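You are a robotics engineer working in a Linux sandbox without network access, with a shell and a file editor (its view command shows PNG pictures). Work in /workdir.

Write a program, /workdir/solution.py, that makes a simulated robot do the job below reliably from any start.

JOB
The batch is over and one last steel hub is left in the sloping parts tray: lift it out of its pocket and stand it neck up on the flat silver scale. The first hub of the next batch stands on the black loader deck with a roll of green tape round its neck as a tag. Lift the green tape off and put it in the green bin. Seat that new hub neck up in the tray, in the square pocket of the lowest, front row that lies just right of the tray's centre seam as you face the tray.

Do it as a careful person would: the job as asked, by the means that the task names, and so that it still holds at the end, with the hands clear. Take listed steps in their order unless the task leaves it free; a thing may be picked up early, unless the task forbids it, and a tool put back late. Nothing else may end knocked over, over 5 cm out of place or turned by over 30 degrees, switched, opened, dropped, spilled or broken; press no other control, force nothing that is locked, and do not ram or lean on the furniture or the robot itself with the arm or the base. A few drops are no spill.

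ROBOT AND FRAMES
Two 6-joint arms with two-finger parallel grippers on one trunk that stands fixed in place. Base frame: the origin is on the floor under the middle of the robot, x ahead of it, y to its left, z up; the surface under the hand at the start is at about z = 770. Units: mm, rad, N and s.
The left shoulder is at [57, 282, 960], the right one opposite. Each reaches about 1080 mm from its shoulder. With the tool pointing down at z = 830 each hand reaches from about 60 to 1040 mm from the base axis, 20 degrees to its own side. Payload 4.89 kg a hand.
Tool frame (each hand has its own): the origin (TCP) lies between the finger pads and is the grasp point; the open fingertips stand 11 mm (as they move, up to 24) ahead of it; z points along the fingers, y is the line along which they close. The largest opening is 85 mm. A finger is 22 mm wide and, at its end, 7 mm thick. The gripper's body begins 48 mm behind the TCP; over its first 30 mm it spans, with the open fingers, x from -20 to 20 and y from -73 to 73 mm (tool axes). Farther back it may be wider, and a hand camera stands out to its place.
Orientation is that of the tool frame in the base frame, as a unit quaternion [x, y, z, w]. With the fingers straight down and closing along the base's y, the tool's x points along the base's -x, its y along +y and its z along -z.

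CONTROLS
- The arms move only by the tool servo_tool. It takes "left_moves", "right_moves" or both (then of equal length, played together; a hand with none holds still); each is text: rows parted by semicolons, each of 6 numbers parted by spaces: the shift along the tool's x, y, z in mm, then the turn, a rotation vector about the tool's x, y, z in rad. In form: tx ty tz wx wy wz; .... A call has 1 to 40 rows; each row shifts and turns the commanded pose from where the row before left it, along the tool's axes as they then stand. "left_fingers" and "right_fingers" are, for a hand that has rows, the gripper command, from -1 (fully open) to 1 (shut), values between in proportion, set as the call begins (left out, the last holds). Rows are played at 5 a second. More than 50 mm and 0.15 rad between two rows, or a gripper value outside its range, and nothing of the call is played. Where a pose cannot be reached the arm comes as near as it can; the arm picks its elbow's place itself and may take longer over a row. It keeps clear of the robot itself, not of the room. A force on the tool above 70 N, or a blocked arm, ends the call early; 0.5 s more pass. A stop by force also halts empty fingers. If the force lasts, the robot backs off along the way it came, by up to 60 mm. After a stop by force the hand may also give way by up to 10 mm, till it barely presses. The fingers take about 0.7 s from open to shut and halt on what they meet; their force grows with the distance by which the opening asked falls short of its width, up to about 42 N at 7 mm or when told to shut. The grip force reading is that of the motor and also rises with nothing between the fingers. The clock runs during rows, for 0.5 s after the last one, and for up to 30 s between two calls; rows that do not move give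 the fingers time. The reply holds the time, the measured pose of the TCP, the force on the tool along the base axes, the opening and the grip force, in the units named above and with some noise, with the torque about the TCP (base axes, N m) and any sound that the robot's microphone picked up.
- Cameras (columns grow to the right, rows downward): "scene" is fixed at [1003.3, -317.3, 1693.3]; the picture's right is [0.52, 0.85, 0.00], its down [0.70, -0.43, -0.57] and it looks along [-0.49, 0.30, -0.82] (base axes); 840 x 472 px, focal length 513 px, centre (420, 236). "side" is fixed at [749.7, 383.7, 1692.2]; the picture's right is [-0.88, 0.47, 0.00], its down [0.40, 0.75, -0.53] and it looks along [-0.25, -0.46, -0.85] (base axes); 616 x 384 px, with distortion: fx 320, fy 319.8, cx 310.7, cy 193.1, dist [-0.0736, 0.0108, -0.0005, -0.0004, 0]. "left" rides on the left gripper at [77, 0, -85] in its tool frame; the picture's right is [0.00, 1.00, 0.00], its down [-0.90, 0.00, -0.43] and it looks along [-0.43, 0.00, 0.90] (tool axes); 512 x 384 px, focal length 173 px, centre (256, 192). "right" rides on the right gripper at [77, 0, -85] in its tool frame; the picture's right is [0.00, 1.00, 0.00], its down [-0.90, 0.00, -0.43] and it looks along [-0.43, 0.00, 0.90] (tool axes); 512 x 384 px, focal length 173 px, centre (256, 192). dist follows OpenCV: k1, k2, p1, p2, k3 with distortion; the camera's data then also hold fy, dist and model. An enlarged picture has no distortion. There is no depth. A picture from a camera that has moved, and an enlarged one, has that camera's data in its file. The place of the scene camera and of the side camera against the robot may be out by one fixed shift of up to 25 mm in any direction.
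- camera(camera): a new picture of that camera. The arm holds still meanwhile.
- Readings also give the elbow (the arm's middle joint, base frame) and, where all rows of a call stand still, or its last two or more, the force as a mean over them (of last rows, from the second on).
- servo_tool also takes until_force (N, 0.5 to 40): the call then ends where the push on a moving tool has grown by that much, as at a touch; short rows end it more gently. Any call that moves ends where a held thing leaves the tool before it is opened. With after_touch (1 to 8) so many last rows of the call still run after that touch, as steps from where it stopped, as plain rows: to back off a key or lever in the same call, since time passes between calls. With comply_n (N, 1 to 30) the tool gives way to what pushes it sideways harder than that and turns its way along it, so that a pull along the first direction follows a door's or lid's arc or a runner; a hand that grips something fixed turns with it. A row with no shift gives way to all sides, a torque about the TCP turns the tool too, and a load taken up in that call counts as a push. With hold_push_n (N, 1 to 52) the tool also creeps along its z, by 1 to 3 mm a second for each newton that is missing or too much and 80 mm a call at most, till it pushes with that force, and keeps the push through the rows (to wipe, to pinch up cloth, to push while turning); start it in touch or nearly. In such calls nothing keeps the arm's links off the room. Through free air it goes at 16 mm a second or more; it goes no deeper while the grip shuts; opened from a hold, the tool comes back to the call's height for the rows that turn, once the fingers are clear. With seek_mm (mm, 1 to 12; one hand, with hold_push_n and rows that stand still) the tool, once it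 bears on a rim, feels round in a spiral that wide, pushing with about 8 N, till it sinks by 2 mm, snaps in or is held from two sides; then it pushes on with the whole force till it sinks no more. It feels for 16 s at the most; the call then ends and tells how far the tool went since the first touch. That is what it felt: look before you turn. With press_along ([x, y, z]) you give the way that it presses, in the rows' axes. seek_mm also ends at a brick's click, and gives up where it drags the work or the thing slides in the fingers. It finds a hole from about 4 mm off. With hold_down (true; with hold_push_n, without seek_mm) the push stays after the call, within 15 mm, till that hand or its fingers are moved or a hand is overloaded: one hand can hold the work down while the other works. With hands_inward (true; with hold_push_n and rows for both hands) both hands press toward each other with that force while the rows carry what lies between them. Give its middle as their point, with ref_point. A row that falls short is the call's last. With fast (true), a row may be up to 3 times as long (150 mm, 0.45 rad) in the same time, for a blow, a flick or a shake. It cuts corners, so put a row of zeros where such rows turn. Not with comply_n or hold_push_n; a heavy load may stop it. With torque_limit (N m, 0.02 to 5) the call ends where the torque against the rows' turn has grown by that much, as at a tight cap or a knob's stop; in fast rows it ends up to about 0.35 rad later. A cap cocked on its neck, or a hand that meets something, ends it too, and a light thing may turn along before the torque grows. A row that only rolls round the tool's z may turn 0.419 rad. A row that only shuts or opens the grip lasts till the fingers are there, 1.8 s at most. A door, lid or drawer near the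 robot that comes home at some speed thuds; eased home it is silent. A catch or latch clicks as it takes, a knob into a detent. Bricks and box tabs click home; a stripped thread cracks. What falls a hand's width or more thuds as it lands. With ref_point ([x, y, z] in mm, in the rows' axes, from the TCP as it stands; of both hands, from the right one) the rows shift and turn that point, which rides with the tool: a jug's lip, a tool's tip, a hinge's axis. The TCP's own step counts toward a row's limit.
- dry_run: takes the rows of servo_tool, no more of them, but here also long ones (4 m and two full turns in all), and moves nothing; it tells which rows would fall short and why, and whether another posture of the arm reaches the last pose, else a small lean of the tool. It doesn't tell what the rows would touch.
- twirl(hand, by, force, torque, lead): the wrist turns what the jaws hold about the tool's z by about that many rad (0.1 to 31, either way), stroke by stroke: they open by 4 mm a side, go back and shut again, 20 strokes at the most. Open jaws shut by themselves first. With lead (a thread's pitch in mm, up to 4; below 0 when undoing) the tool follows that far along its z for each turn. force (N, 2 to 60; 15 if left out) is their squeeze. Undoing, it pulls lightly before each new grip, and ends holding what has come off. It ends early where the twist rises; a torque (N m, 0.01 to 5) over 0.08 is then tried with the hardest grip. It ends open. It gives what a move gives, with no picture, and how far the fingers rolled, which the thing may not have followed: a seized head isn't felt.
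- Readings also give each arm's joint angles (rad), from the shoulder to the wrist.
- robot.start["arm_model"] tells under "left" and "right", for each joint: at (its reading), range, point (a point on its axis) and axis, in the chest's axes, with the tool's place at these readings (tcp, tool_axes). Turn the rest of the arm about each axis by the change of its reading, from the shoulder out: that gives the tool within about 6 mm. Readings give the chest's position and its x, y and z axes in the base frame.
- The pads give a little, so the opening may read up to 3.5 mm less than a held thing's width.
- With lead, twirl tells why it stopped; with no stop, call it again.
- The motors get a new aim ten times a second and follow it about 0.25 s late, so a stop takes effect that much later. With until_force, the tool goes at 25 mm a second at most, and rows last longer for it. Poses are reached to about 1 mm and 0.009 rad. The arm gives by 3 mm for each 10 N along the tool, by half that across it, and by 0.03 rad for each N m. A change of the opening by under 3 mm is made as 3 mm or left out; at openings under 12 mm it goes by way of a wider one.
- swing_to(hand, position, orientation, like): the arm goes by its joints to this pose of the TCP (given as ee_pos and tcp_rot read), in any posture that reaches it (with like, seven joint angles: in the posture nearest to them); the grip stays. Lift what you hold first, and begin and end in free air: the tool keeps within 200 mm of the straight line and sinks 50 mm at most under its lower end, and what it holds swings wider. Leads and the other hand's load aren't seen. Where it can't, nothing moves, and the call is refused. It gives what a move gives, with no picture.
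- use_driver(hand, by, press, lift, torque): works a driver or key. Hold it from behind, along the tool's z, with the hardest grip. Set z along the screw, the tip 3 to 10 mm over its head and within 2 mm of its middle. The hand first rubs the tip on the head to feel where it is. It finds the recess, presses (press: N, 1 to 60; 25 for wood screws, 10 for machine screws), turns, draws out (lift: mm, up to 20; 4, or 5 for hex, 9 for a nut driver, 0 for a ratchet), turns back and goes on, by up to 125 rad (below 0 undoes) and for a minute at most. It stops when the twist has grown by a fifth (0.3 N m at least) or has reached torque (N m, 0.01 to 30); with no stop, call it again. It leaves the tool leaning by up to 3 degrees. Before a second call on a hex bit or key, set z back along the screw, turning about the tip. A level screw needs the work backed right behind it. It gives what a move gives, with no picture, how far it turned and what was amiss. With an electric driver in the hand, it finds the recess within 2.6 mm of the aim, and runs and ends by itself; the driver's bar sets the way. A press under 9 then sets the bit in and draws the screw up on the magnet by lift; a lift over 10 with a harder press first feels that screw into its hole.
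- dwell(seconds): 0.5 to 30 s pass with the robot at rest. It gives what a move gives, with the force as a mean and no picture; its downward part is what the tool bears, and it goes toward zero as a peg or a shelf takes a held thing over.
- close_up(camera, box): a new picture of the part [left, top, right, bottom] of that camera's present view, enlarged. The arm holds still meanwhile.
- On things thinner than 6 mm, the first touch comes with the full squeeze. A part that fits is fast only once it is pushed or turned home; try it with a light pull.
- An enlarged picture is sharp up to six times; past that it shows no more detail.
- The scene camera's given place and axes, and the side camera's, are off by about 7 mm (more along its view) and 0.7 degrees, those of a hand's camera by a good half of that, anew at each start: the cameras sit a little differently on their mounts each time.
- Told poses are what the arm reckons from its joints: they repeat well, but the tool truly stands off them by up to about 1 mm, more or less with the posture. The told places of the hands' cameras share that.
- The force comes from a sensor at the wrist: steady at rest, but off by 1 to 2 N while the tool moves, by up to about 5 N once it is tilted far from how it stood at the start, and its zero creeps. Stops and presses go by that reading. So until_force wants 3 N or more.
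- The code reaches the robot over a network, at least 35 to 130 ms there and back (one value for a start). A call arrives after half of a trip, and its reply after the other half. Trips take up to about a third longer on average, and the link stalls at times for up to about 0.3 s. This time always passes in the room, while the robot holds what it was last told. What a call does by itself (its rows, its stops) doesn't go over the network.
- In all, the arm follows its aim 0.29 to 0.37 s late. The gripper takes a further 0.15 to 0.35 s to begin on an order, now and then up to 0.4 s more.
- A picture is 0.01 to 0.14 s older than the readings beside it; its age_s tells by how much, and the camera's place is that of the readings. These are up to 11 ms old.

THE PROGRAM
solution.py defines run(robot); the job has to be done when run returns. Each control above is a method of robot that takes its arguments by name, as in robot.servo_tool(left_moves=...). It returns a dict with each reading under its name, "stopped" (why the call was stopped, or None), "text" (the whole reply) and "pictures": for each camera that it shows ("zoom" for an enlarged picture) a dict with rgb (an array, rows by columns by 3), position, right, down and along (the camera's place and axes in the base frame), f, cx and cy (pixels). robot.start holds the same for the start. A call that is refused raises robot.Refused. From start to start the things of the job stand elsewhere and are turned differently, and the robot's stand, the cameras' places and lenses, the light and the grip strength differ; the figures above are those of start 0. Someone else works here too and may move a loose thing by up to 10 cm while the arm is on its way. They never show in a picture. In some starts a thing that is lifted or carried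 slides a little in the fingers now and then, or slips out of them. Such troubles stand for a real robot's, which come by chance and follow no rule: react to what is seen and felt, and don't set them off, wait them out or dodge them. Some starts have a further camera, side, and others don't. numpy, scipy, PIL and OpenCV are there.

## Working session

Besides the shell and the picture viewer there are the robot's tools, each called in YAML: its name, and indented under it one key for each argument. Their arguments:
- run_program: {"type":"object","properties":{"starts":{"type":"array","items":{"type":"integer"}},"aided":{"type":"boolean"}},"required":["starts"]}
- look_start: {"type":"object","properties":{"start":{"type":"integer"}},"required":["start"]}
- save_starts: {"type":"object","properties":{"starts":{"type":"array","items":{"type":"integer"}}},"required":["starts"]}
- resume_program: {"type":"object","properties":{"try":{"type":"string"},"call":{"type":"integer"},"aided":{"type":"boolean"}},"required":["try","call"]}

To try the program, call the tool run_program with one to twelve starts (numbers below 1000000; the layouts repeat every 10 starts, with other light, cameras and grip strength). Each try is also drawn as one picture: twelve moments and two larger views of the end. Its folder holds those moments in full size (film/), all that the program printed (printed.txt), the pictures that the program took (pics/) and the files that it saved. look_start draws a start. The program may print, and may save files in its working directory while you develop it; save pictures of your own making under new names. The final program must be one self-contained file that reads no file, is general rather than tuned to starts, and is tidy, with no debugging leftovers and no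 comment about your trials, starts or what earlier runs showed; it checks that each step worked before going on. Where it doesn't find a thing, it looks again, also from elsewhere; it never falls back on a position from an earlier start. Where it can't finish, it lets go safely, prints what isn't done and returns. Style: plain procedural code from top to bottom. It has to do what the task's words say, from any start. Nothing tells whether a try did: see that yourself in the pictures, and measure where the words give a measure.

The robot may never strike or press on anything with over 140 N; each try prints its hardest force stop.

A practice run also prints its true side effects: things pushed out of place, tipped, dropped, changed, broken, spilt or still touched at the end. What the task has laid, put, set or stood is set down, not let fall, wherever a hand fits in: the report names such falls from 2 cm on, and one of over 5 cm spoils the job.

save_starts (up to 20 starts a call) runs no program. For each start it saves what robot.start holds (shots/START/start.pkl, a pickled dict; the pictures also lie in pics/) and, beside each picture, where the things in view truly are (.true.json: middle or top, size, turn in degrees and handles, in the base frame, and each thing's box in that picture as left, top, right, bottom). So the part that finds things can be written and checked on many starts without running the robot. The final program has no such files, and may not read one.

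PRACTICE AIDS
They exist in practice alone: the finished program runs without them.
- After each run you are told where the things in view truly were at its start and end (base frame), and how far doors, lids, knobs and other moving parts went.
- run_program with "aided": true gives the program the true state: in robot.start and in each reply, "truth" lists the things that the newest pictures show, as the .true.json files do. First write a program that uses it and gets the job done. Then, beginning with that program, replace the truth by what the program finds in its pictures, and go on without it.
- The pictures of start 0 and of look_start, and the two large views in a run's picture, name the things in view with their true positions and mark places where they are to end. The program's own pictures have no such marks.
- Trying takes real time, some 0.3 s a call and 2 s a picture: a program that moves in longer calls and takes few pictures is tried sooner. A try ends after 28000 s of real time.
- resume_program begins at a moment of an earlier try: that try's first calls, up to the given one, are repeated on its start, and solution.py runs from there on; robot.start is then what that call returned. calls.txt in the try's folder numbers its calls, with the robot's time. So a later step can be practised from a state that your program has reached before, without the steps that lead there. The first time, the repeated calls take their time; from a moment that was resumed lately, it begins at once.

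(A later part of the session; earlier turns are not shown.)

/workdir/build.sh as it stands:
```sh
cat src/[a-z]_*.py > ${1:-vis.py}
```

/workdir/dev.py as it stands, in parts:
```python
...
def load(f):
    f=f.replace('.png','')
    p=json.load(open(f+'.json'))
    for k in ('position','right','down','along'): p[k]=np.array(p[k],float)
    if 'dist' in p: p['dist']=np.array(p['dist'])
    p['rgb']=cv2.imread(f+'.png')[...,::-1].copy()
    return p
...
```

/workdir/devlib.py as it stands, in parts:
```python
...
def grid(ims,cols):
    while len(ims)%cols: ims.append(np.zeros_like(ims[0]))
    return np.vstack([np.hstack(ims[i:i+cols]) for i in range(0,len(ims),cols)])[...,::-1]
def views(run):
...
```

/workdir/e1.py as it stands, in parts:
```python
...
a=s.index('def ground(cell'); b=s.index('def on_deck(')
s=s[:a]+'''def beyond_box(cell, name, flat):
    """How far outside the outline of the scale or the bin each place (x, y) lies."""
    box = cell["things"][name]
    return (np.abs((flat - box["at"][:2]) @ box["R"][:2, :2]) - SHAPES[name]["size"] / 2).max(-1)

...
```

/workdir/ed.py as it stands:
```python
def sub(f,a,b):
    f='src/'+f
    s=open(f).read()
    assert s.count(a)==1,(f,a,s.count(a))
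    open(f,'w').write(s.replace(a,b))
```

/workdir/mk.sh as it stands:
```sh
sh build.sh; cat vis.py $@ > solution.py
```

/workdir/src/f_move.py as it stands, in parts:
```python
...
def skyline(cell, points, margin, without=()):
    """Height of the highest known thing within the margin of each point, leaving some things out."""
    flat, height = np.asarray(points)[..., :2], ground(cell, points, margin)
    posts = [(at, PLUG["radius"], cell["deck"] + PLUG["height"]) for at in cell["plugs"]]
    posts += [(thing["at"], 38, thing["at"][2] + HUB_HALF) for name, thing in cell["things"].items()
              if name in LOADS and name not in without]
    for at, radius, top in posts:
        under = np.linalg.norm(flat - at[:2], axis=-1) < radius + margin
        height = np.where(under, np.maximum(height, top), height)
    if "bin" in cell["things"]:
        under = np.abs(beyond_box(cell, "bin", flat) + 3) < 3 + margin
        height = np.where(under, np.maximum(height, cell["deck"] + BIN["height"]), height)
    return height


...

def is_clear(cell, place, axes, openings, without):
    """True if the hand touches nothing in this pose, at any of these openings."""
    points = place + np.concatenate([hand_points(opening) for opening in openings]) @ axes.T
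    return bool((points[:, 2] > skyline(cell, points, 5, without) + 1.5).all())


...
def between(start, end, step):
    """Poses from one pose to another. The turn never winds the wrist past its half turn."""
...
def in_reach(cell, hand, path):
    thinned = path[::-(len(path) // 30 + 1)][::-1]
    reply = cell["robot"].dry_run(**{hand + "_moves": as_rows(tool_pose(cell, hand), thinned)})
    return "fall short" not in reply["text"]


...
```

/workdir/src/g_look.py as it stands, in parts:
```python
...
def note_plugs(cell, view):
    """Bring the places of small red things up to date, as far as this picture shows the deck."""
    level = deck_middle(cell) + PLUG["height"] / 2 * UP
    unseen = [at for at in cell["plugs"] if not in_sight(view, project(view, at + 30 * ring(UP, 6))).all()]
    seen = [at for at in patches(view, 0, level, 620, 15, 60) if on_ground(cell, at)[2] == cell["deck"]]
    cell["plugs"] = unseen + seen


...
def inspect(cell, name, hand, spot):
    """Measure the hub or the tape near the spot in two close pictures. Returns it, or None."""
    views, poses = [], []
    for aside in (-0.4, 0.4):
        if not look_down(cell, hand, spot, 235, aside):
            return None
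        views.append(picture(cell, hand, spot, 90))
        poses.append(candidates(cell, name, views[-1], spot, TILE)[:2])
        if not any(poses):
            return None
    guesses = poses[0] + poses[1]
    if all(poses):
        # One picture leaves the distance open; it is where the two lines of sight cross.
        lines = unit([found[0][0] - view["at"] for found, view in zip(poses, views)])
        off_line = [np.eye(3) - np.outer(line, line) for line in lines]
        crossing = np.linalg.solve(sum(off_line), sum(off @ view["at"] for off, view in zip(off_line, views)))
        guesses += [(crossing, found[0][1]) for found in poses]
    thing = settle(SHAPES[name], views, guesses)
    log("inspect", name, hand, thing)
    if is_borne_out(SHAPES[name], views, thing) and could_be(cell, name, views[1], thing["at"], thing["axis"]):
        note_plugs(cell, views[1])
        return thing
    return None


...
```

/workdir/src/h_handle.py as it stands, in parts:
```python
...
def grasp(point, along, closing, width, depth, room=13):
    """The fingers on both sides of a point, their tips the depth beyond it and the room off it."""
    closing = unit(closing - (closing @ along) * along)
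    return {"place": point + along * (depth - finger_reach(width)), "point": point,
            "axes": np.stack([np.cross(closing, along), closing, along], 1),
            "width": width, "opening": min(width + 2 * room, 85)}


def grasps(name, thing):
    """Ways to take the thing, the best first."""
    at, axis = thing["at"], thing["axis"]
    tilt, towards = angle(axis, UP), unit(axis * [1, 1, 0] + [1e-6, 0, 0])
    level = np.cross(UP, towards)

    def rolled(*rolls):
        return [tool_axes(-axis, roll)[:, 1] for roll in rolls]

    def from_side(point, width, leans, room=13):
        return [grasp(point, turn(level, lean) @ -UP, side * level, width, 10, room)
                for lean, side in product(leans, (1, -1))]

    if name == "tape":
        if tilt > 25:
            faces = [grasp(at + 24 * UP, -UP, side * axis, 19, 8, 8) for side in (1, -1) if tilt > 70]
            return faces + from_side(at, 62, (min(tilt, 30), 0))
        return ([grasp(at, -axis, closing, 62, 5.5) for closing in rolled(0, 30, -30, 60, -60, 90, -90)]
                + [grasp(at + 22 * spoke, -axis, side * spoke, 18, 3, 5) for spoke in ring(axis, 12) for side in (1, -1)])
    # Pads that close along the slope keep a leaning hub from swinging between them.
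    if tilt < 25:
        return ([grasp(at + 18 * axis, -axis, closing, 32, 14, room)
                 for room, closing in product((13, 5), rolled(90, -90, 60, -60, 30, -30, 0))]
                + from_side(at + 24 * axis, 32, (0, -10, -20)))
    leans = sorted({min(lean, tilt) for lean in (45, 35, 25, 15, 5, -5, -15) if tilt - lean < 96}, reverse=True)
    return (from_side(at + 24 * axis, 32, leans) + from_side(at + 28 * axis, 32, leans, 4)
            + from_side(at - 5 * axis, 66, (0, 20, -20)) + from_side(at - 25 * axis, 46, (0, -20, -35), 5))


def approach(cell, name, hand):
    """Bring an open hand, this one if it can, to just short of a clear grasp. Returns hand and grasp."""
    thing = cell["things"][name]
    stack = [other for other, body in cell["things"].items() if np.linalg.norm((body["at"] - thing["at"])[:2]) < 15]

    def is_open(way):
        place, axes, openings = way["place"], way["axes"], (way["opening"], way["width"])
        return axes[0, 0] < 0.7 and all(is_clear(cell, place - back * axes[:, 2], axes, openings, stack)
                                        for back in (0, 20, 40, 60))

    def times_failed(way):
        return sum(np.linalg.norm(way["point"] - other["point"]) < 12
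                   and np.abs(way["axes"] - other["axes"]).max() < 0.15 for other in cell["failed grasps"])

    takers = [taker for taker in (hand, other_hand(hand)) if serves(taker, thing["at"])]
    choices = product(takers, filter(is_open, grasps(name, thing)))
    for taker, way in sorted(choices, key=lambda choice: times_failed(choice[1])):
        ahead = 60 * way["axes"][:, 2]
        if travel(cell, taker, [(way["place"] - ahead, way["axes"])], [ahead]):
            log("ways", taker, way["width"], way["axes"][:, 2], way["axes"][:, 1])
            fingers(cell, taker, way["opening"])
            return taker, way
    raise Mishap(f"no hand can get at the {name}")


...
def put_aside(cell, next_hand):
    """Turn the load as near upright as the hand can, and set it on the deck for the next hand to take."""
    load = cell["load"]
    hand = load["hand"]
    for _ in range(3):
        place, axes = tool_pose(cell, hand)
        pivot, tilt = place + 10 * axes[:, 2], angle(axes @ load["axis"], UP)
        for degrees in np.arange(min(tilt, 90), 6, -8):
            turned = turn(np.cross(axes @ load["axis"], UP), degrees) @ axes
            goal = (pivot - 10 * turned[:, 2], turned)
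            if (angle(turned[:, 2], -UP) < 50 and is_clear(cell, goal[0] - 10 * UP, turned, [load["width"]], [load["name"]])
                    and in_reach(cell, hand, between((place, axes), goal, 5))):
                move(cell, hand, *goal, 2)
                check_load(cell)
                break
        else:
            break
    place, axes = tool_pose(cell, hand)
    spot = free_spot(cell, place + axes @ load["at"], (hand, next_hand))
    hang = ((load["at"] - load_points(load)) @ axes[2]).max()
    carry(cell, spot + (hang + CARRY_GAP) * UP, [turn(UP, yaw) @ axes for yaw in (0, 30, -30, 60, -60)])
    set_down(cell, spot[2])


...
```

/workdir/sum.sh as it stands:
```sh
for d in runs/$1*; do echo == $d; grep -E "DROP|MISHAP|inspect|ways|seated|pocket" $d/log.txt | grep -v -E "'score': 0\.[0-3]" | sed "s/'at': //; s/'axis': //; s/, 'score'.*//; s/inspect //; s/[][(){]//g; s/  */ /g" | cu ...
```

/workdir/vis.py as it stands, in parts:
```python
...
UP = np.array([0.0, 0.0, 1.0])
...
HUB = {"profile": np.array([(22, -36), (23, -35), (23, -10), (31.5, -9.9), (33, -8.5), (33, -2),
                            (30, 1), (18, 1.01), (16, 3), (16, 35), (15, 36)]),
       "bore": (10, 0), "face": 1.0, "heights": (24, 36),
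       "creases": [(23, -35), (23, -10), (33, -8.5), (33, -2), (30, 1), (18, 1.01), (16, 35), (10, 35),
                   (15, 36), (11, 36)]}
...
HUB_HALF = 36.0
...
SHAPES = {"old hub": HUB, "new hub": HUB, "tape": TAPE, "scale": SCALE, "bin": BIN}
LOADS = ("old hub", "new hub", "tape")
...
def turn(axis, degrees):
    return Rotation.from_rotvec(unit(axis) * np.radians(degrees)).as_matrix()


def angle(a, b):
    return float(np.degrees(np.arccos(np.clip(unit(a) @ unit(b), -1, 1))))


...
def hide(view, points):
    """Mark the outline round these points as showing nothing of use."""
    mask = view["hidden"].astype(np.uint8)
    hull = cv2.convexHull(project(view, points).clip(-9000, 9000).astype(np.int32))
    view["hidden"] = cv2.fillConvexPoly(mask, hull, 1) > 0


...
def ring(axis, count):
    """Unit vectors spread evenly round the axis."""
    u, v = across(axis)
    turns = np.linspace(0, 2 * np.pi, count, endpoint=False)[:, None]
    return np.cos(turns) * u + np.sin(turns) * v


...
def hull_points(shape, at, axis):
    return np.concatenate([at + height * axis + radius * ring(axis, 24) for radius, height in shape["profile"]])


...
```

run_program:
  starts: [41,42,44,46,48,49]

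```text
start 41: the program ran to its end; ended at 475 s after 307 calls; force stops 0; side effects: none; picture: runs/019_start41/film.png
truly, at the start (base frame, mm): steel hub middle [777.0, 266.0, 866.0], turned 180.0 degrees; parts scale pan top [478.0, 180.0, 788.0], turned -90.0 degrees; insulating tape middle [510.0, -30.0, 816.0], turned -90.0 degrees; green parts bin middle [422.0, -373.0, 810.0], turned -90.0 degrees; steel hub middle [510.0, -30.0, 806.0], turned -90.0 degrees; middle front tray pocket top [789.0, 54.0, 832.0], turned -46.0 degrees; red bore plug middle [430.0, 360.0, 787.0], turned -90.0 degrees; parts scale middle [460.0, 180.0, 779.0], turned -90.0 degrees; parts scale tare button middle [374.0, 125.0, 789.0], slid to -0.0 (shut 0.0, open 2.0)
truly, at the end (base frame, mm): steel hub middle [480.0, 181.0, 824.0], turned -178.0 degrees; parts scale pan top [478.0, 180.0, 788.0], turned -90.0 degrees; insulating tape middle [426.0, -371.0, 783.0], turned 117.0 degrees; green parts bin middle [422.0, -373.0, 810.0], turned -90.0 degrees; steel hub middle [780.0, 53.0, 867.0], turned -94.0 degrees; middle front tray pocket top [789.0, 54.0, 832.0], turned -46.0 degrees; red bore plug middle [430.0, 360.0, 787.0], turned -90.0 degrees; parts scale middle [460.0, 180.0, 779.0], turned -90.0 degrees; parts scale tare button middle [374.0, 125.0, 789.0], slid to -0.0 (shut 0.0, open 2.0)
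truly, parts that move: parts scale tare button slides from 0 (shut) to 2 (open) mm: -0 at the start, -0 to -0 on the way, -0 at the end
drop old hub 0.03 0 0
Starting over with the old hub: injected
drop tape 0.25 0 0
Starting over with the tape: injected
drop new hub 0.55 0 0
Starting over with the new hub: injected
Starting over with the new hub: the new hub is no longer where it was
The job is done.

start 42: the program ran to its end; ended at 322 s after 199 calls; force stops 0; side effects: hub tipped; picture: runs/019_start42/film.png
truly, at the start (base frame, mm): steel hub middle [777.0, 266.0, 866.0], turned 180.0 degrees; parts scale pan top [478.0, 180.0, 788.0], turned -90.0 degrees; insulating tape middle [510.0, -30.0, 816.0], turned -90.0 degrees; green parts bin middle [549.0, -437.0, 810.0], turned 179.0 degrees; steel hub middle [510.0, -30.0, 806.0], turned -90.0 degrees; middle front tray pocket top [789.0, 54.0, 832.0], turned -46.0 degrees; parts scale middle [460.0, 180.0, 779.0], turned -90.0 degrees; red bore plug middle [430.0, 360.0, 787.0], turned -90.0 degrees; parts scale tare button middle [374.0, 125.0, 789.0], slid to -0.0 (shut 0.0, open 2.0)
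truly, at the end (base frame, mm): steel hub middle [466.0, 325.0, 804.0], turned 68.0 degrees; parts scale pan top [478.0, 180.0, 788.0], turned -90.0 degrees; insulating tape middle [510.0, -30.0, 816.0], turned -90.0 degrees; green parts bin middle [549.0, -437.0, 810.0], turned 179.0 degrees; steel hub middle [510.0, -30.0, 806.0], turned -90.0 degrees; middle front tray pocket top [789.0, 54.0, 832.0], turned -46.0 degrees; parts scale middle [460.0, 180.0, 779.0], turned -90.0 degrees; red bore plug middle [427.0, 366.0, 787.0], turned -90.0 degrees; parts scale tare button middle [374.0, 125.0, 789.0], slid to -0.0 (shut 0.0, open 2.0)
truly, parts that move: parts scale tare button slides from 0 (shut) to 2 (open) mm: -0 at the start, -0 to -0 on the way, -0 at the end
drop old hub 0.19 0 0
Starting over with the old hub: injected
Starting over with the old hub: no hand can get at the old hub
Starting over with the old hub: no hand can get at the old hub
Starting over with the old hub: no hand can get at the old hub
Starting over with the old hub: no hand can get at the old hub
Starting over with the old hub: no hand can get at the old hub
Starting over with the old hub: no hand can get at the old hub
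Starting over with the old hub: no hand can get at the old hub
Starting over with the old hub: no hand can get at the old hub
Starting over with the old hub: no hand can get at the old hub
Stopped: no hand can get at the old hub
Not done: stand the old hub on the scale; put the tape in the bin; seat the new hub in its pocket

start 44: the program ran to its end; ended at 367 s after 248 calls; force stops 0; side effects: none; picture: runs/019_start44/film.png
truly, at the start (base frame, mm): steel hub middle [827.0, 266.0, 866.0], turned -180.0 degrees; parts scale pan top [528.0, 180.0, 788.0], turned -90.0 degrees; insulating tape middle [560.0, -30.0, 816.0], turned -90.0 degrees; green parts bin middle [467.0, -381.0, 810.0], turned 81.0 degrees; steel hub middle [560.0, -30.0, 806.0], turned -90.0 degrees; middle front tray pocket top [839.0, 54.0, 832.0], turned -46.0 degrees; parts scale middle [510.0, 180.0, 779.0], turned -90.0 degrees; red bore plug middle [480.0, 360.0, 787.0], turned -90.0 degrees; parts scale tare button middle [424.0, 125.0, 789.0], slid to -0.0 (shut 0.0, open 2.0)
truly, at the end (base frame, mm): steel hub middle [526.0, 180.0, 824.0], turned -169.0 degrees; parts scale pan top [528.0, 180.0, 788.0], turned -90.0 degrees; insulating tape middle [468.0, -381.0, 783.0], turned 26.0 degrees; green parts bin middle [467.0, -381.0, 810.0], turned 81.0 degrees; steel hub middle [831.0, 54.0, 867.0], turned -91.0 degrees; middle front tray pocket top [839.0, 54.0, 832.0], turned -46.0 degrees; red bore plug middle [480.0, 360.0, 787.0], turned -90.0 degrees; parts scale middle [510.0, 180.0, 779.0], turned -90.0 degrees; parts scale tare button middle [424.0, 125.0, 789.0], slid to -0.0 (shut 0.0, open 2.0)
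truly, parts that move: parts scale tare button slides from 0 (shut) to 2 (open) mm: -0 at the start, -0 to -0 on the way, -0 at the end
drop old hub 0.4 0 0
Starting over with the old hub: injected
drop tape 0.4 0 0
Starting over with the tape: injected
drop new hub 0.76 0 0
Starting over with the new hub: injected
The job is done.

start 46: the program ran to its end; ended at 364 s after 248 calls; force stops 0; side effects: none; picture: runs/019_start46/film.png
truly, at the start (base frame, mm): steel hub middle [827.0, 266.0, 866.0], turned 180.0 degrees; parts scale pan top [528.0, 180.0, 788.0], turned -90.0 degrees; insulating tape middle [560.0, -30.0, 816.0], turned -90.0 degrees; green parts bin middle [638.0, -375.0, 810.0], turned -22.0 degrees; steel hub middle [560.0, -30.0, 806.0], turned -90.0 degrees; middle front tray pocket top [839.0, 54.0, 832.0], turned -46.0 degrees; red bore plug middle [480.0, 360.0, 787.0], turned -90.0 degrees
truly, at the end (base frame, mm): steel hub middle [526.0, 181.0, 824.0], turned -180.0 degrees; parts scale pan top [528.0, 180.0, 788.0], turned -90.0 degrees; insulating tape middle [640.0, -375.0, 783.0], turned -175.0 degrees; green parts bin middle [638.0, -375.0, 810.0], turned -22.0 degrees; steel hub middle [830.0, 54.0, 867.0], turned -82.0 degrees; middle front tray pocket top [839.0, 54.0, 832.0], turned -46.0 degrees; red bore plug middle [480.0, 360.0, 787.0], turned -90.0 degrees; parts scale middle [510.0, 180.0, 779.0], turned -90.0 degrees; parts scale tare button middle [424.0, 125.0, 789.0], slid to -0.0 (shut 0.0, open 2.0)
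truly, parts that move: parts scale tare button slides from 0 (shut) to 2 (open) mm: -0 at the start, -0 to -0 on the way, -0 at the end
drop old hub 0.7 0 0
Starting over with the old hub: injected
drop tape 0.16 0 0
Starting over with the tape: injected
drop new hub 0.88 0 0
Starting over with the new hub: injected
The job is done.

start 48: the program ran to its end; ended at 472 s after 320 calls; force stops 0; side effects: none; picture: runs/019_start48/film.png
truly, at the start (base frame, mm): steel hub middle [877.0, 266.0, 866.0], turned -180.0 degrees; parts scale pan top [578.0, 180.0, 788.0], turned -90.0 degrees; insulating tape middle [610.0, -30.0, 816.0], turned -90.0 degrees; green parts bin middle [509.0, -242.0, 810.0], turned -98.0 degrees; steel hub middle [610.0, -30.0, 806.0], turned -90.0 degrees; middle front tray pocket top [889.0, 54.0, 832.0], turned -46.0 degrees; parts scale middle [560.0, 180.0, 779.0], turned -90.0 degrees; parts scale tare button middle [474.0, 125.0, 789.0], slid to -0.0 (shut 0.0, open 2.0); red bore plug middle [530.0, 360.0, 787.0], turned -90.0 degrees
truly, at the end (base frame, mm): steel hub middle [580.0, 181.0, 824.0], turned -68.0 degrees; parts scale pan top [578.0, 180.0, 788.0], turned -90.0 degrees; insulating tape middle [510.0, -242.0, 783.0], turned 0.0 degrees; green parts bin middle [509.0, -242.0, 810.0], turned -98.0 degrees; steel hub middle [881.0, 54.0, 867.0], turned -94.0 degrees; middle front tray pocket top [889.0, 54.0, 832.0], turned -46.0 degrees; red bore plug middle [530.0, 360.0, 787.0], turned -90.0 degrees; parts scale middle [560.0, 180.0, 779.0], turned -90.0 degrees; parts scale tare button middle [474.0, 125.0, 789.0], slid to -0.0 (shut 0.0, open 2.0)
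truly, parts that move: parts scale tare button slides from 0 (shut) to 2 (open) mm: -0 at the start, -0 to -0 on the way, -0 at the end
drop old hub 0.3 0 0
Starting over with the old hub: injected
Starting over with the tape: the tape is no longer where it was
drop tape 0.3 0 0
Starting over with the tape: injected
drop new hub 0.6 0 0
Starting over with the new hub: injected
Starting over with the new hub: the new hub slipped out of the fingers
The job is done.

start 49: the program ran to its end; ended at 346 s after 245 calls; force stops 0; side effects: insulating tape was dropped, not set down; insulating tape was let fall 6 cm into its place; picture: runs/019_start49/film.png
truly, at the start (base frame, mm): steel hub middle [827.0, 316.0, 866.0], turned -180.0 degrees; parts scale pan top [528.0, 230.0, 788.0], turned -90.0 degrees; insulating tape middle [560.0, 20.0, 816.0], turned -90.0 degrees; green parts bin middle [491.0, -162.0, 810.0], turned -44.0 degrees; steel hub middle [560.0, 20.0, 806.0], turned -90.0 degrees; middle front tray pocket top [839.0, 104.0, 832.0], turned -46.0 degrees; red bore plug middle [480.0, 410.0, 787.0], turned -90.0 degrees; parts scale middle [510.0, 230.0, 779.0], turned -90.0 degrees; parts scale tare button middle [424.0, 175.0, 789.0], slid to -0.0 (shut 0.0, open 2.0)
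truly, at the end (base frame, mm): steel hub middle [526.0, 227.0, 824.0], turned -179.0 degrees; parts scale pan top [528.0, 230.0, 788.0], turned -90.0 degrees; insulating tape middle [541.0, -23.0, 801.0], turned -31.0 degrees; green parts bin middle [490.0, -163.0, 810.0], turned -44.0 degrees; steel hub middle [560.0, 20.0, 806.0], turned -90.0 degrees; middle front tray pocket top [839.0, 104.0, 832.0], turned -46.0 degrees; red bore plug middle [480.0, 410.0, 787.0], turned -90.0 degrees; parts scale middle [510.0, 230.0, 779.0], turned -90.0 degrees; parts scale tare button middle [424.0, 175.0, 789.0], slid to -0.0 (shut 0.0, open 2.0)
truly, parts that move: parts scale tare button slides from 0 (shut) to 2 (open) mm: -0 at the start, -0 to -0 on the way, -0 at the end
drop old hub 0.11 0 0
Starting over with the old hub: injected
drop tape 0.06 0 0
Starting over with the tape: injected
Starting over with the tape: no hand can get at the tape
Starting over with the tape: no hand can get at the tape
Starting over with the tape: no hand can get at the tape
Starting over with the tape: no hand can get at the tape
Starting over with the tape: no hand can get at the tape
Starting over with the tape: no hand can get at the tape
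Starting over with the tape: no hand can get at the tape
Starting over with the tape: no hand can get at the tape
Starting over with the tape: no hand can get at the tape
Stopped: no hand can get at the tape
Not done: put the tape in the bin; seat the new hub in its pocket
```

```bash
cd /workdir && for r in 019_start42 019_start49; do grep -v load runs/$r/log.txt | tail -8 | cut -c1-200; done; cat > t12.py <<'E'
from devlib import *
ims=[]
for r in ('019_start42','019_start49'):
    V=views(r); sel=V[-2:]
    ims+=[cv2.resize(v['rgb'],(512,384)) for v in sel]
    print(sel[-1]['cell'])
cv2.imwrite('v/a.png',grid(ims,2))
E
python t12.py
```

```text
287 scale [460.68 180.72 788.16] 0 [478.68 180.72 788.16]
293 inspect old hub left {'at': ([465.32, 324.95, 804.14]), 'axis': ([-0.93, -0.09,  0.36]), 'score': 0.6737261472647819}
293 borne out [0.72 0.62]
293 MISHAP no hand can get at the old hub
303 scale [460.68 180.72 788.16] 0 [478.68 180.72 788.16]
310 inspect old hub left {'at': ([465.27, 325.13, 804.31]), 'axis': ([-0.93, -0.09,  0.36]), 'score': 0.6752602931912011}
310 borne out [0.71 0.62]
310 MISHAP no hand can get at the old hub
311 bin [ 490.17 -165.31  849.  ] 48 [ 490.17 -165.31  849.  ]
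317 inspect tape right {'at': ([540.  , -23.16, 800.86]), 'axis': ([0.52, 0.85, 0.01]), 'score': 0.5571780107527979}
317 borne out [0.71 0.51]
317 MISHAP no hand can get at the tape
327 bin [ 490.17 -165.31  849.  ] 48 [ 490.17 -165.31  849.  ]
334 inspect tape right {'at': ([540.04, -23.35, 800.85]), 'axis': ([0.52, 0.85, 0.  ]), 'score': 0.5813631350094954}
334 borne out [0.7  0.52]
334 MISHAP no hand can get at the tape
{'tray': {'at': array([784.68, 109.72, 845.66]), 'R': array([[ 0.97,  0.  , -0.26],
       [-0.  ,  1.  , -0.  ],
       [ 0.26,  0.  ,  0.97]])}, 'deck': np.float64(770.1607329433024), 'things': {'bin': {'at': array([ 552.68, -435.28,  850.16]), 'R': array([[ 0.,  1.,  0.],
       [-1.,  0.,  0.],
       [ 0.,  0.,  1.]]), 'yaw': -90, 'score': np.float32(0.6072533), 'goal': array([ 552.68, -435.28,  850.16])}, 'tape': {'at': array([507.03, -23.09, 818.16]), 'axis': array([0., 0., 1.])}, 'new hub': {'at': array([507.03, -23.09, 808.16]), 'axis': array([0., 0., 1.])}, 'old hub': {'at': array([465.32, 324.95, 804.14]), 'axis': array([-0.93, -0.09,  0.36]), 'score': 0.6737261472647819}, 'scale': {'at': array([460.68, 180.72, 788.16]), 'R': array([[1., 0., 0.],
       [0., 1., 0.],
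       [0., 0., 1.]]), 'yaw': 0, 'score': np.float32(0.91416967), 'goal': array([478.68, 180.72, 788.16])}}, 'load': None, 'plugs': [array([659.26, 363.45, 787.66]), array([427.1 , 365.1 , 787.66]), array([469.35, 359.16, 787.66])]}
{'tray': {'at': array([834.17, 159.69, 844.5 ]), 'R': array([[ 0.97, -0.  , -0.26],
       [ 0.01,  1.  ,  0.  ],
       [ 0.26, -0.01,  0.97]])}, 'deck': np.float64(769.0027681301701), 'things': {'tape': {'at': array([540.  , -23.16, 800.86]), 'axis': array([0.52, 0.85, 0.01]), 'score': 0.5571780107527979}, 'new hub': {'at': array([559.37,  19.81, 806.41]), 'axis': array([0., 0., 1.])}, 'old hub': {'at': array([524.21, 227.3 , 822.88]), 'axis': array([0., 0., 1.]), 'score': 0.4894228573767338}, 'scale': {'at': array([506.17, 226.69, 787.  ]), 'R': array([[1., 0., 0.],
       [0., 1., 0.],
       [0., 0., 1.]]), 'yaw': 0, 'score': np.float32(0.8995606), 'goal': array([524.17, 226.69, 787.  ])}, 'bin': {'at': array([ 490.17, -165.31,  849.  ]), 'R': array([[ 0.67, -0.74,  0.  ],
       [ 0.74,  0.67,  0.  ],
       [ 0.  ,  0.  ,  1.  ]]), 'yaw': 48, 'score': np.float32(0.7866712), 'goal': array([ 490.17, -165.31,  849.  ])}}, 'load': None, 'plugs': [array([478.72, 409.43, 786.5 ])]}
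```

View /workdir/v/a.png

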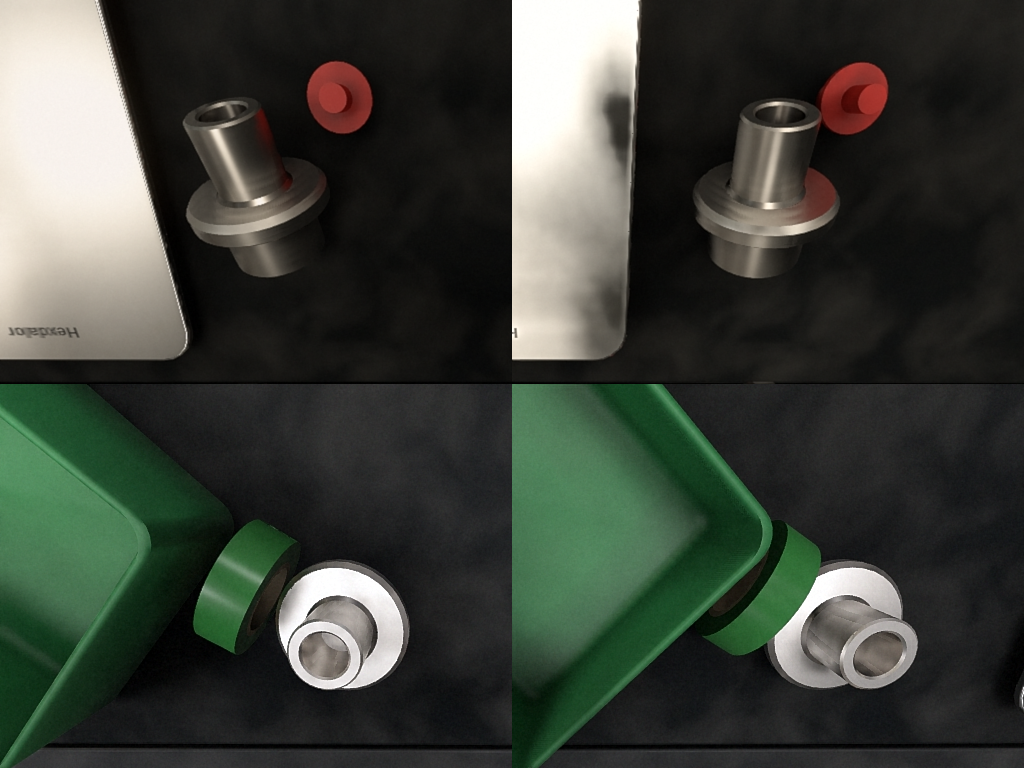

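```bash
cd /workdir && cat > e1.py <<'E'
from ed import sub
sub('f_move.py','''    posts += [(thing["at"], 38, thing["at"][2] + HUB_HALF) for name, thing in cell["things"].items()
              if name in LOADS and name not in without]
''','''    for name in set(LOADS).intersection(cell["things"]).difference(without):
        at, axis = cell["things"][name]["at"], cell["things"][name]["axis"]
        posts += [(at + rise * axis, radius + 2, at[2] + rise * axis[2] + radius * np.hypot(*axis[:2]))
                  for radius, rise in SHAPES[name]["profile"]]
''')
sub('f_move.py','''def is_clear(cell, place, axes, openings, without):
    """True if the hand touches nothing in this pose, at any of these openings."""''','''def is_clear(cell, place, axes, openings, margin, without):
    """True if the hand keeps the margin from everything in this pose, at each of these openings."""''')
sub('f_move.py','skyline(cell, points, 5, without) + 1.5','skyline(cell, points, margin, without) + 1.5')
sub('g_look.py','''        note_plugs(cell, views[1])
''','''        hide(views[1], hull_points(SHAPES[name], thing["at"], thing["axis"]))
        note_plugs(cell, views[1])
''')
sub('h_handle.py','''    def is_open(way):
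        place, axes, openings = way["place"], way["axes"], (way["opening"], way["width"])
        return axes[0, 0] < 0.7 and all(is_clear(cell, place - back * axes[:, 2], axes, openings, stack)
''','''    def is_open(way, margin):
        place, axes, openings = way["place"], way["axes"], (way["opening"], way["width"])
        return axes[0, 0] < 0.7 and all(is_clear(cell, place - back * axes[:, 2], axes, openings, margin, stack)
''')
sub('h_handle.py','''    choices = product(takers, filter(is_open, grasps(name, thing)))
    for taker, way in sorted(choices, key=lambda choice: times_failed(choice[1])):
''','''    ways = [way for margin, way in product((5, 1), grasps(name, thing)) if is_open(way, margin)]
    for taker, way in sorted(product(takers, ways), key=lambda choice: times_failed(choice[1])):
''')
sub('h_handle.py','''            faces = [grasp(at + 24 * UP, -UP, side * axis, 19, 8, 8) for side in (1, -1) if tilt > 70]
            return faces + from_side(at, 62, (min(tilt, 30), 0))
        return ([grasp(at, -axis, closing, 62, 5.5) for closing in rolled(0, 30, -30, 60, -60, 90, -90)]
                + [grasp(at + 22 * spoke, -axis, side * spoke, 18, 3, 5) for spoke in ring(axis, 12) for side in (1, -1)])
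''','''            tops = [turn(axis, lean) @ UP for lean in (0, 30, -30) if tilt > 70]
            by_faces = [grasp(at + 24 * top, -top, side * axis, 19, 8, 8) for top, side in product(tops, (1, -1))]
            return by_faces + from_side(at, 62, (min(tilt, 30), 0, 15, -15, -30))
        by_wall = [grasp(at + 22 * spoke, -axis, side * spoke, 18, 3, 5)
                   for spoke, side in product(ring(axis, 12), (1, -1))]
        return [grasp(at, -axis, closing, 62, 5.5) for closing in rolled(0, 30, -30, 60, -60, 90, -90)] + by_wall
''')
sub('h_handle.py','''            if (angle(turned[:, 2], -UP) < 50 and is_clear(cell, goal[0] - 10 * UP, turned, [load["width"]], [load["name"]])
                    and in_reach(cell, hand, between((place, axes), goal, 5))):
''','''            if (angle(turned[:, 2], -UP) < 50
                    and is_clear(cell, goal[0] - 10 * UP, turned, [load["width"]], 5, [load["name"]])
                    and in_reach(cell, hand, between((place, axes), goal, 5))):
''')
E
python e1.py && sh build.sh && cat > t12.py <<'E'
from devlib import *
import time
for r,name in (('019_start42','old hub'),('019_start49','tape'),('015_start37','new hub')):
    V=views(r); cell=V[-1]['cell']
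    if r=='019_start42':
        v=V[-1]; th=cell['things'][name]
        cell['plugs']=[]
        hide(v,hull_points(HUB,th['at'],th['axis'])); note_plugs(cell,v); print(cell['plugs'])
    thing=cell['things'][name]
    t=time.time()
    for margin in (5,1):
        for way in grasps(name,thing):
            place, axes, openings = way["place"], way["axes"], (way["opening"], way["width"])
            if axes[0, 0] < 0.7 and all(is_clear(cell, place - back * axes[:, 2], axes, openings, margin, [name]) for back in (0, 20, 40, 60)):
                print(r,margin,way['width'],way['opening'],axes[:,2],axes[:,1])
    print(time.time()-t)
E
python t12.py
```

```text
[array([426.68, 365.6 , 787.66])]
019_start42 5 66 85 [ 0.  0. -1.] [-0.1   0.99  0.  ]
019_start42 5 66 85 [ 0.34  0.03 -0.94] [-0.1   0.99 -0.  ]
019_start42 5 66 85 [-0.34 -0.03 -0.94] [-0.1   0.99  0.  ]
019_start42 5 46 56 [ 0.  0. -1.] [-0.1   0.99  0.  ]
019_start42 5 46 56 [-0.34 -0.03 -0.94] [-0.1   0.99  0.  ]
019_start42 5 46 56 [-0.57 -0.06 -0.82] [-0.1   0.99 -0.  ]
019_start42 1 66 85 [ 0.  0. -1.] [-0.1   0.99  0.  ]
019_start42 1 66 85 [ 0.34  0.03 -0.94] [-0.1   0.99 -0.  ]
019_start42 1 66 85 [-0.34 -0.03 -0.94] [-0.1   0.99  0.  ]
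019_start42 1 46 56 [ 0.  0. -1.] [-0.1   0.99  0.  ]
019_start42 1 46 56 [-0.34 -0.03 -0.94] [-0.1   0.99  0.  ]
019_start42 1 46 56 [-0.57 -0.06 -0.82] [-0.1   0.99 -0.  ]
0.3719165325164795
019_start49 5 62 85 [ 0.  0. -1.] [-0.85  0.52  0.  ]
019_start49 5 62 85 [ 0.  0. -1.] [ 0.85 -0.52  0.  ]
019_start49 5 62 85 [-0.13 -0.22 -0.97] [-0.85  0.52  0.  ]
019_start49 5 62 85 [-0.13 -0.22 -0.97] [ 0.85 -0.52 -0.  ]
019_start49 5 62 85 [ 0.13  0.22 -0.97] [-0.85  0.52 -0.  ]
019_start49 5 62 85 [ 0.13  0.22 -0.97] [ 0.85 -0.52  0.  ]
019_start49 1 62 85 [ 0.  0. -1.] [-0.85  0.52  0.  ]
019_start49 1 62 85 [ 0.  0. -1.] [ 0.85 -0.52  0.  ]
019_start49 1 62 85 [-0.13 -0.22 -0.97] [-0.85  0.52  0.  ]
019_start49 1 62 85 [-0.13 -0.22 -0.97] [ 0.85 -0.52 -0.  ]
019_start49 1 62 85 [ 0.13  0.22 -0.97] [-0.85  0.52 -0.  ]
019_start49 1 62 85 [ 0.13  0.22 -0.97] [ 0.85 -0.52  0.  ]
0.4380617141723633
015_start37 5 46 56 [ 0.  0. -1.] [ 0.93 -0.38  0.  ]
015_start37 5 46 56 [ 0.  0. -1.] [-0.93  0.38  0.  ]
015_start37 5 46 56 [-0.13 -0.32 -0.94] [ 0.93 -0.38  0.  ]
015_start37 5 46 56 [-0.13 -0.32 -0.94] [-0.93  0.38 -0.  ]
015_start37 5 46 56 [-0.22 -0.53 -0.82] [ 0.93 -0.38  0.  ]
015_start37 5 46 56 [-0.22 -0.53 -0.82] [-0.93  0.38 -0.  ]
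015_start37 1 46 56 [ 0.  0. -1.] [ 0.93 -0.38  0.  ]
015_start37 1 46 56 [ 0.  0. -1.] [-0.93  0.38  0.  ]
015_start37 1 46 56 [-0.13 -0.32 -0.94] [ 0.93 -0.38  0.  ]
015_start37 1 46 56 [-0.13 -0.32 -0.94] [-0.93  0.38 -0.  ]
015_start37 1 46 56 [-0.22 -0.53 -0.82] [ 0.93 -0.38  0.  ]
015_start37 1 46 56 [-0.22 -0.53 -0.82] [-0.93  0.38 -0.  ]
0.5867953300476074
```

```bash
cd /workdir && sh sum.sh 019_start48 6; sh sum.sh 019_start41 6; cat > scen.txt <<'E'
{"old hub":[0.19,0,0],"tape":[0.55,0,0],"new hub":[0.4,0,0]}
{"old hub":[0.11,0,0],"tape":[0.06,0,0],"new hub":[0.66,0,0]}
E
sh mk.sh tests/drop.py
```

```text
== runs/019_start48
86 DROPPED old hub 762.7 236.1 895.1
103 old hub left 742.12, 245.25, 803.75, -0.93, -0.12, 0.36
108 ways left 32 0.7 0.09 -0.71 -0.13 0.99 -0. 
147 old hub left 579.37, 181.48, 823.02, 0.02, -0.01, 1. 
164 tape right 609.81, -26.76, 814.64, 0.04, -0.2 , 0.98
168 ways right 62 -0.04 0.2 -0.98 0. 0.98 0.2 
173 MISHAP the tape is no longer where it was
190 tape right 610.28, -29.69, 815.88, -0.05, 0. , 1. 
194 ways right 62 -0. -0. -1. 0. 1. 0.
212 DROPPED tape 573.2 -105.1 886.5
232 ways right 62 -0. -0. -1. -0.5 0.87 0. 
274 tape right 510.48, -241.96, 783.6 , -0.02, 0.01, 1. 
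285 new hub left 609.19, -29.11, 805.48, 0.02, -0.01, 1. 
291 ways left 32 -0. -0. -1. -1. 0. 0.
312 DROPPED new hub 778. 25.5 900.2
344 new hub left 620.76, 6.87, 804.32, 0.93, 0.1 , 0.36
349 ways left 32 -0.57 -0.06 -0.82 -0.1 0.99 0. 
361 MISHAP the new hub slipped out of the fingers
373 new hub left 630.25, 7.87, 803.45, 0.93, 0.13, 0.35
377 ways left 32 -0.42 -0.06 -0.91 -0.14 0.99 0. 
410 new hub left 661.54, 5.74, 805.55, 0.02, -0.01, 1. 
416 ways left 32 -0. -0. -1. -1. 0. 0.
444 pocket 19.4153116958448 -1.2, 0.3, -5.5
456 new hub left 880.12, 55.25, 866.09, -0.26, 0. , 0.97
== runs/019_start41
88 DROPPED old hub 746.9 260.6 915.1
105 old hub left 749.89, 262.2 , 873.42, -0.27, -0. , 0.96
112 ways left 32 0.27 0. -0.96 -0.96 0. -0.27
152 old hub left 480.91, 181.6 , 823.67, 0.02, -0.01, 1. 
169 tape right 511.23, -30.08, 816.68, 0.02, -0. , 1. 
174 ways right 62 -0. -0. -1. 0. 1. 0.
194 DROPPED tape 485.1 -131.9 886.8
215 ways right 62 -0. -0. -1. -0.5 0.87 0. 
262 tape right 427.71, -370.59, 783.54, -0.03, 0.01, 1. 
273 new hub left 510.98, -29.69, 805.89, 0.02, -0.01, 1. 
279 ways left 32 -0. -0. -1. -1. 0. 0.
301 DROPPED new hub 663.8 21. 894.6
315 new hub left 646.36, 12.27, 804.67, -0.92, -0.15, 0.37
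323 ways left 32 0.7 0.12 -0.71 0.16 -0.99 0. 
364 new hub left 582.74, 5.53, 805.94, 0.02, -0.01, 1. 
370 ways left 32 -0. -0. -1. -1. 0. 0.
372 MISHAP the new hub is no longer where it was
397 new hub left 497.38, 6.95, 806.18, 0.02, -0.01, 1. 
403 ways left 32 -0. -0. -1. -1. 0. 0.
429 pocket 0.4831914671902776 -1.0, -0.9, -1.6
438 pocket 5.618278783947717 0.0, -0.5, -5.2
445 pocket 19.60926172462205 -0.7, -1.2, -5.5
458 new hub left 780.61, 54.03, 866.62, -0.24, -0.01, 0.97
```

run_program:
  starts: [42,49]

```text
start 42: the program ran to its end; ended at 514 s after 352 calls; force stops 0; side effects: none; picture: runs/020_start42/film.png
truly, at the start (base frame, mm): steel hub middle [777.0, 266.0, 866.0], turned 180.0 degrees; parts scale pan top [478.0, 180.0, 788.0], turned -90.0 degrees; insulating tape middle [510.0, -30.0, 816.0], turned -90.0 degrees; green parts bin middle [549.0, -437.0, 810.0], turned 179.0 degrees; steel hub middle [510.0, -30.0, 806.0], turned -90.0 degrees; middle front tray pocket top [789.0, 54.0, 832.0], turned -46.0 degrees; parts scale middle [460.0, 180.0, 779.0], turned -90.0 degrees; red bore plug middle [430.0, 360.0, 787.0], turned -90.0 degrees; parts scale tare button middle [374.0, 125.0, 789.0], slid to -0.0 (shut 0.0, open 2.0)
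truly, at the end (base frame, mm): steel hub middle [480.0, 177.0, 824.0], turned -113.0 degrees; parts scale pan top [478.0, 180.0, 788.0], turned -90.0 degrees; insulating tape middle [550.0, -440.0, 783.0], turned -150.0 degrees; green parts bin middle [549.0, -437.0, 810.0], turned 179.0 degrees; steel hub middle [780.0, 55.0, 867.0], turned 79.0 degrees; middle front tray pocket top [789.0, 54.0, 832.0], turned -46.0 degrees; red bore plug middle [430.0, 360.0, 787.0], turned -90.0 degrees; parts scale middle [460.0, 180.0, 779.0], turned -90.0 degrees; parts scale tare button middle [374.0, 125.0, 789.0], slid to -0.0 (shut 0.0, open 2.0)
truly, parts that move: parts scale tare button slides from 0 (shut) to 2 (open) mm: -0 at the start, -0 to -0 on the way, -0 at the end
drop old hub 0.19 0 0
Starting over with the old hub: injected
drop tape 0.55 0 0
Starting over with the tape: injected
drop new hub 0.4 0 0
Starting over with the new hub: injected
Starting over with the new hub: the hand does not bear the weight of the new hub alone
The job is done.

start 49: the program ran to its end; ended at 372 s after 262 calls; force stops 0; side effects: none; picture: runs/020_start49/film.png
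truly, at the start (base frame, mm): steel hub middle [827.0, 316.0, 866.0], turned -180.0 degrees; parts scale pan top [528.0, 230.0, 788.0], turned -90.0 degrees; insulating tape middle [560.0, 20.0, 816.0], turned -90.0 degrees; green parts bin middle [491.0, -162.0, 810.0], turned -44.0 degrees; steel hub middle [560.0, 20.0, 806.0], turned -90.0 degrees; middle front tray pocket top [839.0, 104.0, 832.0], turned -46.0 degrees; red bore plug middle [480.0, 410.0, 787.0], turned -90.0 degrees; parts scale middle [510.0, 230.0, 779.0], turned -90.0 degrees; parts scale tare button middle [424.0, 175.0, 789.0], slid to -0.0 (shut 0.0, open 2.0)
truly, at the end (base frame, mm): steel hub middle [527.0, 226.0, 824.0], turned -157.0 degrees; parts scale pan top [528.0, 230.0, 788.0], turned -90.0 degrees; insulating tape middle [486.0, -155.0, 805.0], turned -135.0 degrees; green parts bin middle [491.0, -162.0, 810.0], turned -44.0 degrees; steel hub middle [831.0, 104.0, 867.0], turned -89.0 degrees; middle front tray pocket top [839.0, 104.0, 832.0], turned -46.0 degrees; red bore plug middle [480.0, 410.0, 787.0], turned -90.0 degrees; parts scale middle [510.0, 230.0, 779.0], turned -90.0 degrees; parts scale tare button middle [424.0, 175.0, 789.0], slid to -0.0 (shut 0.0, open 2.0)
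truly, parts that move: parts scale tare button slides from 0 (shut) to 2 (open) mm: -0 at the start, -0 to -0 on the way, -0 at the end
drop old hub 0.11 0 0
Starting over with the old hub: injected
drop tape 0.06 0 0
Starting over with the tape: injected
drop new hub 0.66 0 0
Starting over with the new hub: injected
The job is done.
```

```bash
cd /workdir && sh sum.sh 020 6; grep -n -B8 -A3 "does not bear" runs/020_start42/log.txt | cut -c1-160; echo; head -12 runs/019_start48/log.txt | cut -c1-220; grep -A12 "^156\|^164" runs/019_start48/log.txt | cut -c1-200|head -20; echo; tail -22 runs/019_start41/log.txt | cut -c1-200; head -2 runs/019_start41/log.txt | cut -c1-220
```

```text
== runs/020_start42
81 DROPPED old hub 695.7 245.6 903.3
114 old hub left 633.16, 137.37, 804.32, -0.9 , -0.27, 0.36
122 ways left 32 0.68 0.2 -0.71 0.29 -0.96 -0. 
172 old hub left 478.95, 176.79, 824.34, 0., 0., 1.
187 tape right 509.24, -30.52, 817.23, -0.01, 0. , 1. 
192 ways right 62 -0. -0. -1. 0. 1. 0.
215 DROPPED tape 531.2 -259.2 885.8
231 tape right 531.06, -258.95, 780.74, -0.01, -0. , 1. 
237 ways right 62 -0. -0. -1. -0.87 0.5 0. 
279 tape right 549.28, -440.08, 784.41, -0.01, -0. , 1. 
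290 new hub left 509.37, -30.47, 806.19, 0., -0., 1.
295 ways left 32 -0. -0. -1. -1. 0. 0.
316 DROPPED new hub 618.4 6.4 877.7
343 new hub left 510.76, 62.27, 803.71, -0.82, 0.44, 0.36
351 ways left 32 0.62 -0.34 -0.71 -0.48 -0.88 0. 
411 new hub left 490.99, 4.49, 806.39, 0., -0., 1.
416 ways left 32 -0. -0. -1. -1. 0. 0.
430 MISHAP the hand does not bear the weight of the new hub alone
450 new hub left 489.6 , 11.47, 806.58, 0., 0., 1.
456 ways left 32 -0. -0. -1. 1. 0. 0.
487 pocket 19.52675269966031 -0.4, -0.5, -4.9
499 new hub left 778.82, 54.89, 867.06, -0.26, -0. , 0.97
499 seated -0.05 1.28 0.16 0.12615530472666586
510 old hub left 478.96, 176.73, 823.22, 0.01, 0.01, 1. 
== runs/020_start49
82 DROPPED old hub 778.6 305.1 911.8
99 old hub left 762.58, 304.75, 862.45, -0.29, 0.01, 0.96
106 ways left 32 0.29 -0.01 -0.96 -0.96 -0. -0.29
146 old hub left 525.44, 226.05, 822.76, 0.02, -0.01, 1. 
161 tape right 558.43, 21.6 , 814.5 , 0.09, -0.11, 0.99
165 ways right 62 -0.09 0.11 -0.99 0.01 0.99 0.11
184 DROPPED tape 555. 0.4 884.5
228 ways right 62 -0.15 -0.21 -0.97 0.8 -0.6 0. 
268 tape right 485.4 , -155.25, 804.96, -0.72, 0.69, -0.02
278 new hub left 559. , 21.87, 805.12, 0.03, -0.02, 1. 
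284 ways left 32 -0. -0. -1. -1. 0. 0.
305 DROPPED new hub 741.6 81.2 901.5
318 new hub left 741.95, 81.26, 857.47, -0.23, -0. , 0.97
324 ways left 32 0.23 0. -0.97 -0.97 0. -0.23
345 pocket 19.865595153689135 -0.3, 1.7, -6.6
357 new hub left 829.02, 103.99, 865.44, -0.25, 0. , 0.97
357 seated 0.01 0.3 -0.79 0.31614631622427375
367 old hub left 525.34, 226.01, 823.03, 0.02, -0.01, 1. 
117-411 borne out [0.66 0.61]
118-416 ways left 32 [-0. -0. -1.] [-1.  0.  0.]
119-418 drift new hub [ 0.16  0.05 -0.  ] 0.7045768561761261
120-418 borne out [0.69]
121-422 drift new hub [-0.    0.06 -0.  ] 0.7347462890185936
122-422 borne out [0.74]
123-427 closed 31.2 32 26.0
124-430 weight -2.02
125:430 MISHAP the hand does not bear the weight of the new hub alone
126-450 inspect new hub left {'at': ([489.6 ,  11.47, 806.58]), 'axis': ([0., 0., 1.]), 'score': 0.5882216620435937}
127-450 borne out [0.55 0.57]
128-456 ways left 32 [-0. -0. -1.] [1. 0. 0.]

30 tray [884.58 110.65 845.08] 0.1595452767260824 {'left': ([-1.87,  2.61, 10.65, -0.  ,  0.  , -0.01]), 'right': ([-0.73,  2.21, -5.6 ,  0.01,  0.  , -0.01])}
30 survey {'scale': ([560.58, 181.65, 787.58]), 'bin': ([ 508.58, -238.35,  849.58]), 'tape': ([609.8 , -23.21, 817.58]), 'new hub': ([609.8 , -23.21, 807.58])}
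38 scale [560.58 181.65 787.58] 0 [578.58 181.65 787.58]
41 lookout old hub [884.58 110.65 845.08] [(([875.46, 266.61, 865.62]), 0.54), (([950.71, 256.03, 925.72]), 0.26), (([952.41, -33.26, 926.85]), 0.26), (([882.65, 298.61, 836.31]), 0.2)]
60 inspect old hub left {'at': ([876.8 , 266.87, 865.31]), 'axis': ([-0.24, -0.01,  0.97]), 'score': 0.5509793097720346}
60 borne out [0.76 0.74]
67 ways left 32 [ 0.24  0.01 -0.97] [-0.97  0.   -0.24]
69 drift old hub [-0.56 -0.21  0.  ] 0.6121462378296079
69 borne out [0.75]
73 drift old hub [-0.74 -0.19  0.  ] 0.6001474168241681
73 borne out [0.73]
77 closed 32.1 32 43.0
164 inspect tape right {'at': ([609.81, -26.76, 814.64]), 'axis': ([ 0.04, -0.2 ,  0.98]), 'score': 0.4085343642711823}
164 borne out [0.48 0.44]
168 ways right 62 [-0.04  0.2  -0.98] [0.   0.98 0.2 ]
169 drift tape [ 0.06 -0.63  0.  ] 0.32108120453035127
169 borne out [0.6]
173 drift tape [-2.46 -1.83 -0.  ] 0.2798205552161299
173 borne out [0.33]
173 MISHAP the tape is no longer where it was
183 bin [ 508.58 -242.35  849.58] -9 [ 508.58 -242.35  849.58]
190 inspect tape right {'at': ([610.28, -29.69, 815.88]), 'axis': ([-0.05,  0.  ,  1.  ]), 'score': 0.4370428898618315}
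190 borne out [0.63 0.59]
194 ways right 62 [-0. -0. -1.] [0. 1. 0.]
195 drift tape [-0.41  0.6   0.  ] 0.5342967005966432
195 borne out [0.6]

405 drift new hub [-0.26 -0.33 -0.  ] 0.7327116372474193
405 borne out [0.73]
409 drift new hub [-0.18 -0.06  0.  ] 0.7107588159707082
409 borne out [0.75]
414 closed 31.9 32 30.9
417 weight 7.33
417 load [ 0.02 -0.13 26.89] [-0. -0. -1.] 0.69
420 load [ 0.44 -0.21 26.56] [-0. -0. -1.] 0.75
422 load [ 0.27 -0.23 26.81] [-0. -0. -1.] 0.71
424 load [ 0.66  0.04 26.63] [-0.01 -0.   -1.  ] 0.6
429 pocket 0.4831914671902776 [-1.0, -0.9, -1.6]
431 load [-0.49 -0.26 48.47] [-0.02 -0.   -1.  ] 0.71
438 pocket 5.618278783947717 [0.0, -0.5, -5.2]
440 load [-0.02 -0.05 48.48] [-0.02 -0.   -1.  ] 0.71
445 pocket 19.60926172462205 [-0.7, -1.2, -5.5]
458 inspect new hub left {'at': ([780.61,  54.03, 866.62]), 'axis': ([-0.24, -0.01,  0.97]), 'score': 0.5132156158192082}
458 borne out [0.72 0.72]
458 seated [-0.41  0.13 -0.3 ] 1.4985057317429789
464 scale [462.25 180.88 788.11] 0 [480.25 180.88 788.11]
470 inspect old hub left {'at': ([480.99, 181.81, 823.61]), 'axis': ([ 0.02, -0.01,  1.  ]), 'score': 0.4699395991199556}
470 borne out [0.68 0.62]
470 on scale [ 0.73  0.93 -0.49] 0.00011459665254114654
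31 tray [786.25 109.88 845.61] 0.12993431034277464 {'left': ([ 1.1 , -0.19,  4.48,  0.  ,  0.  , -0.01]), 'right': ([-1.85,  1.47, -5.69,  0.  ,  0.  , -0.  ])}
31 survey {'scale': ([462.25, 180.88, 788.11]), 'bin': ([ 426.25, -375.12,  850.11]), 'tape': ([513.96, -23.57, 818.11]), 'new hub': ([513.96, -23.57, 808.11])}
```

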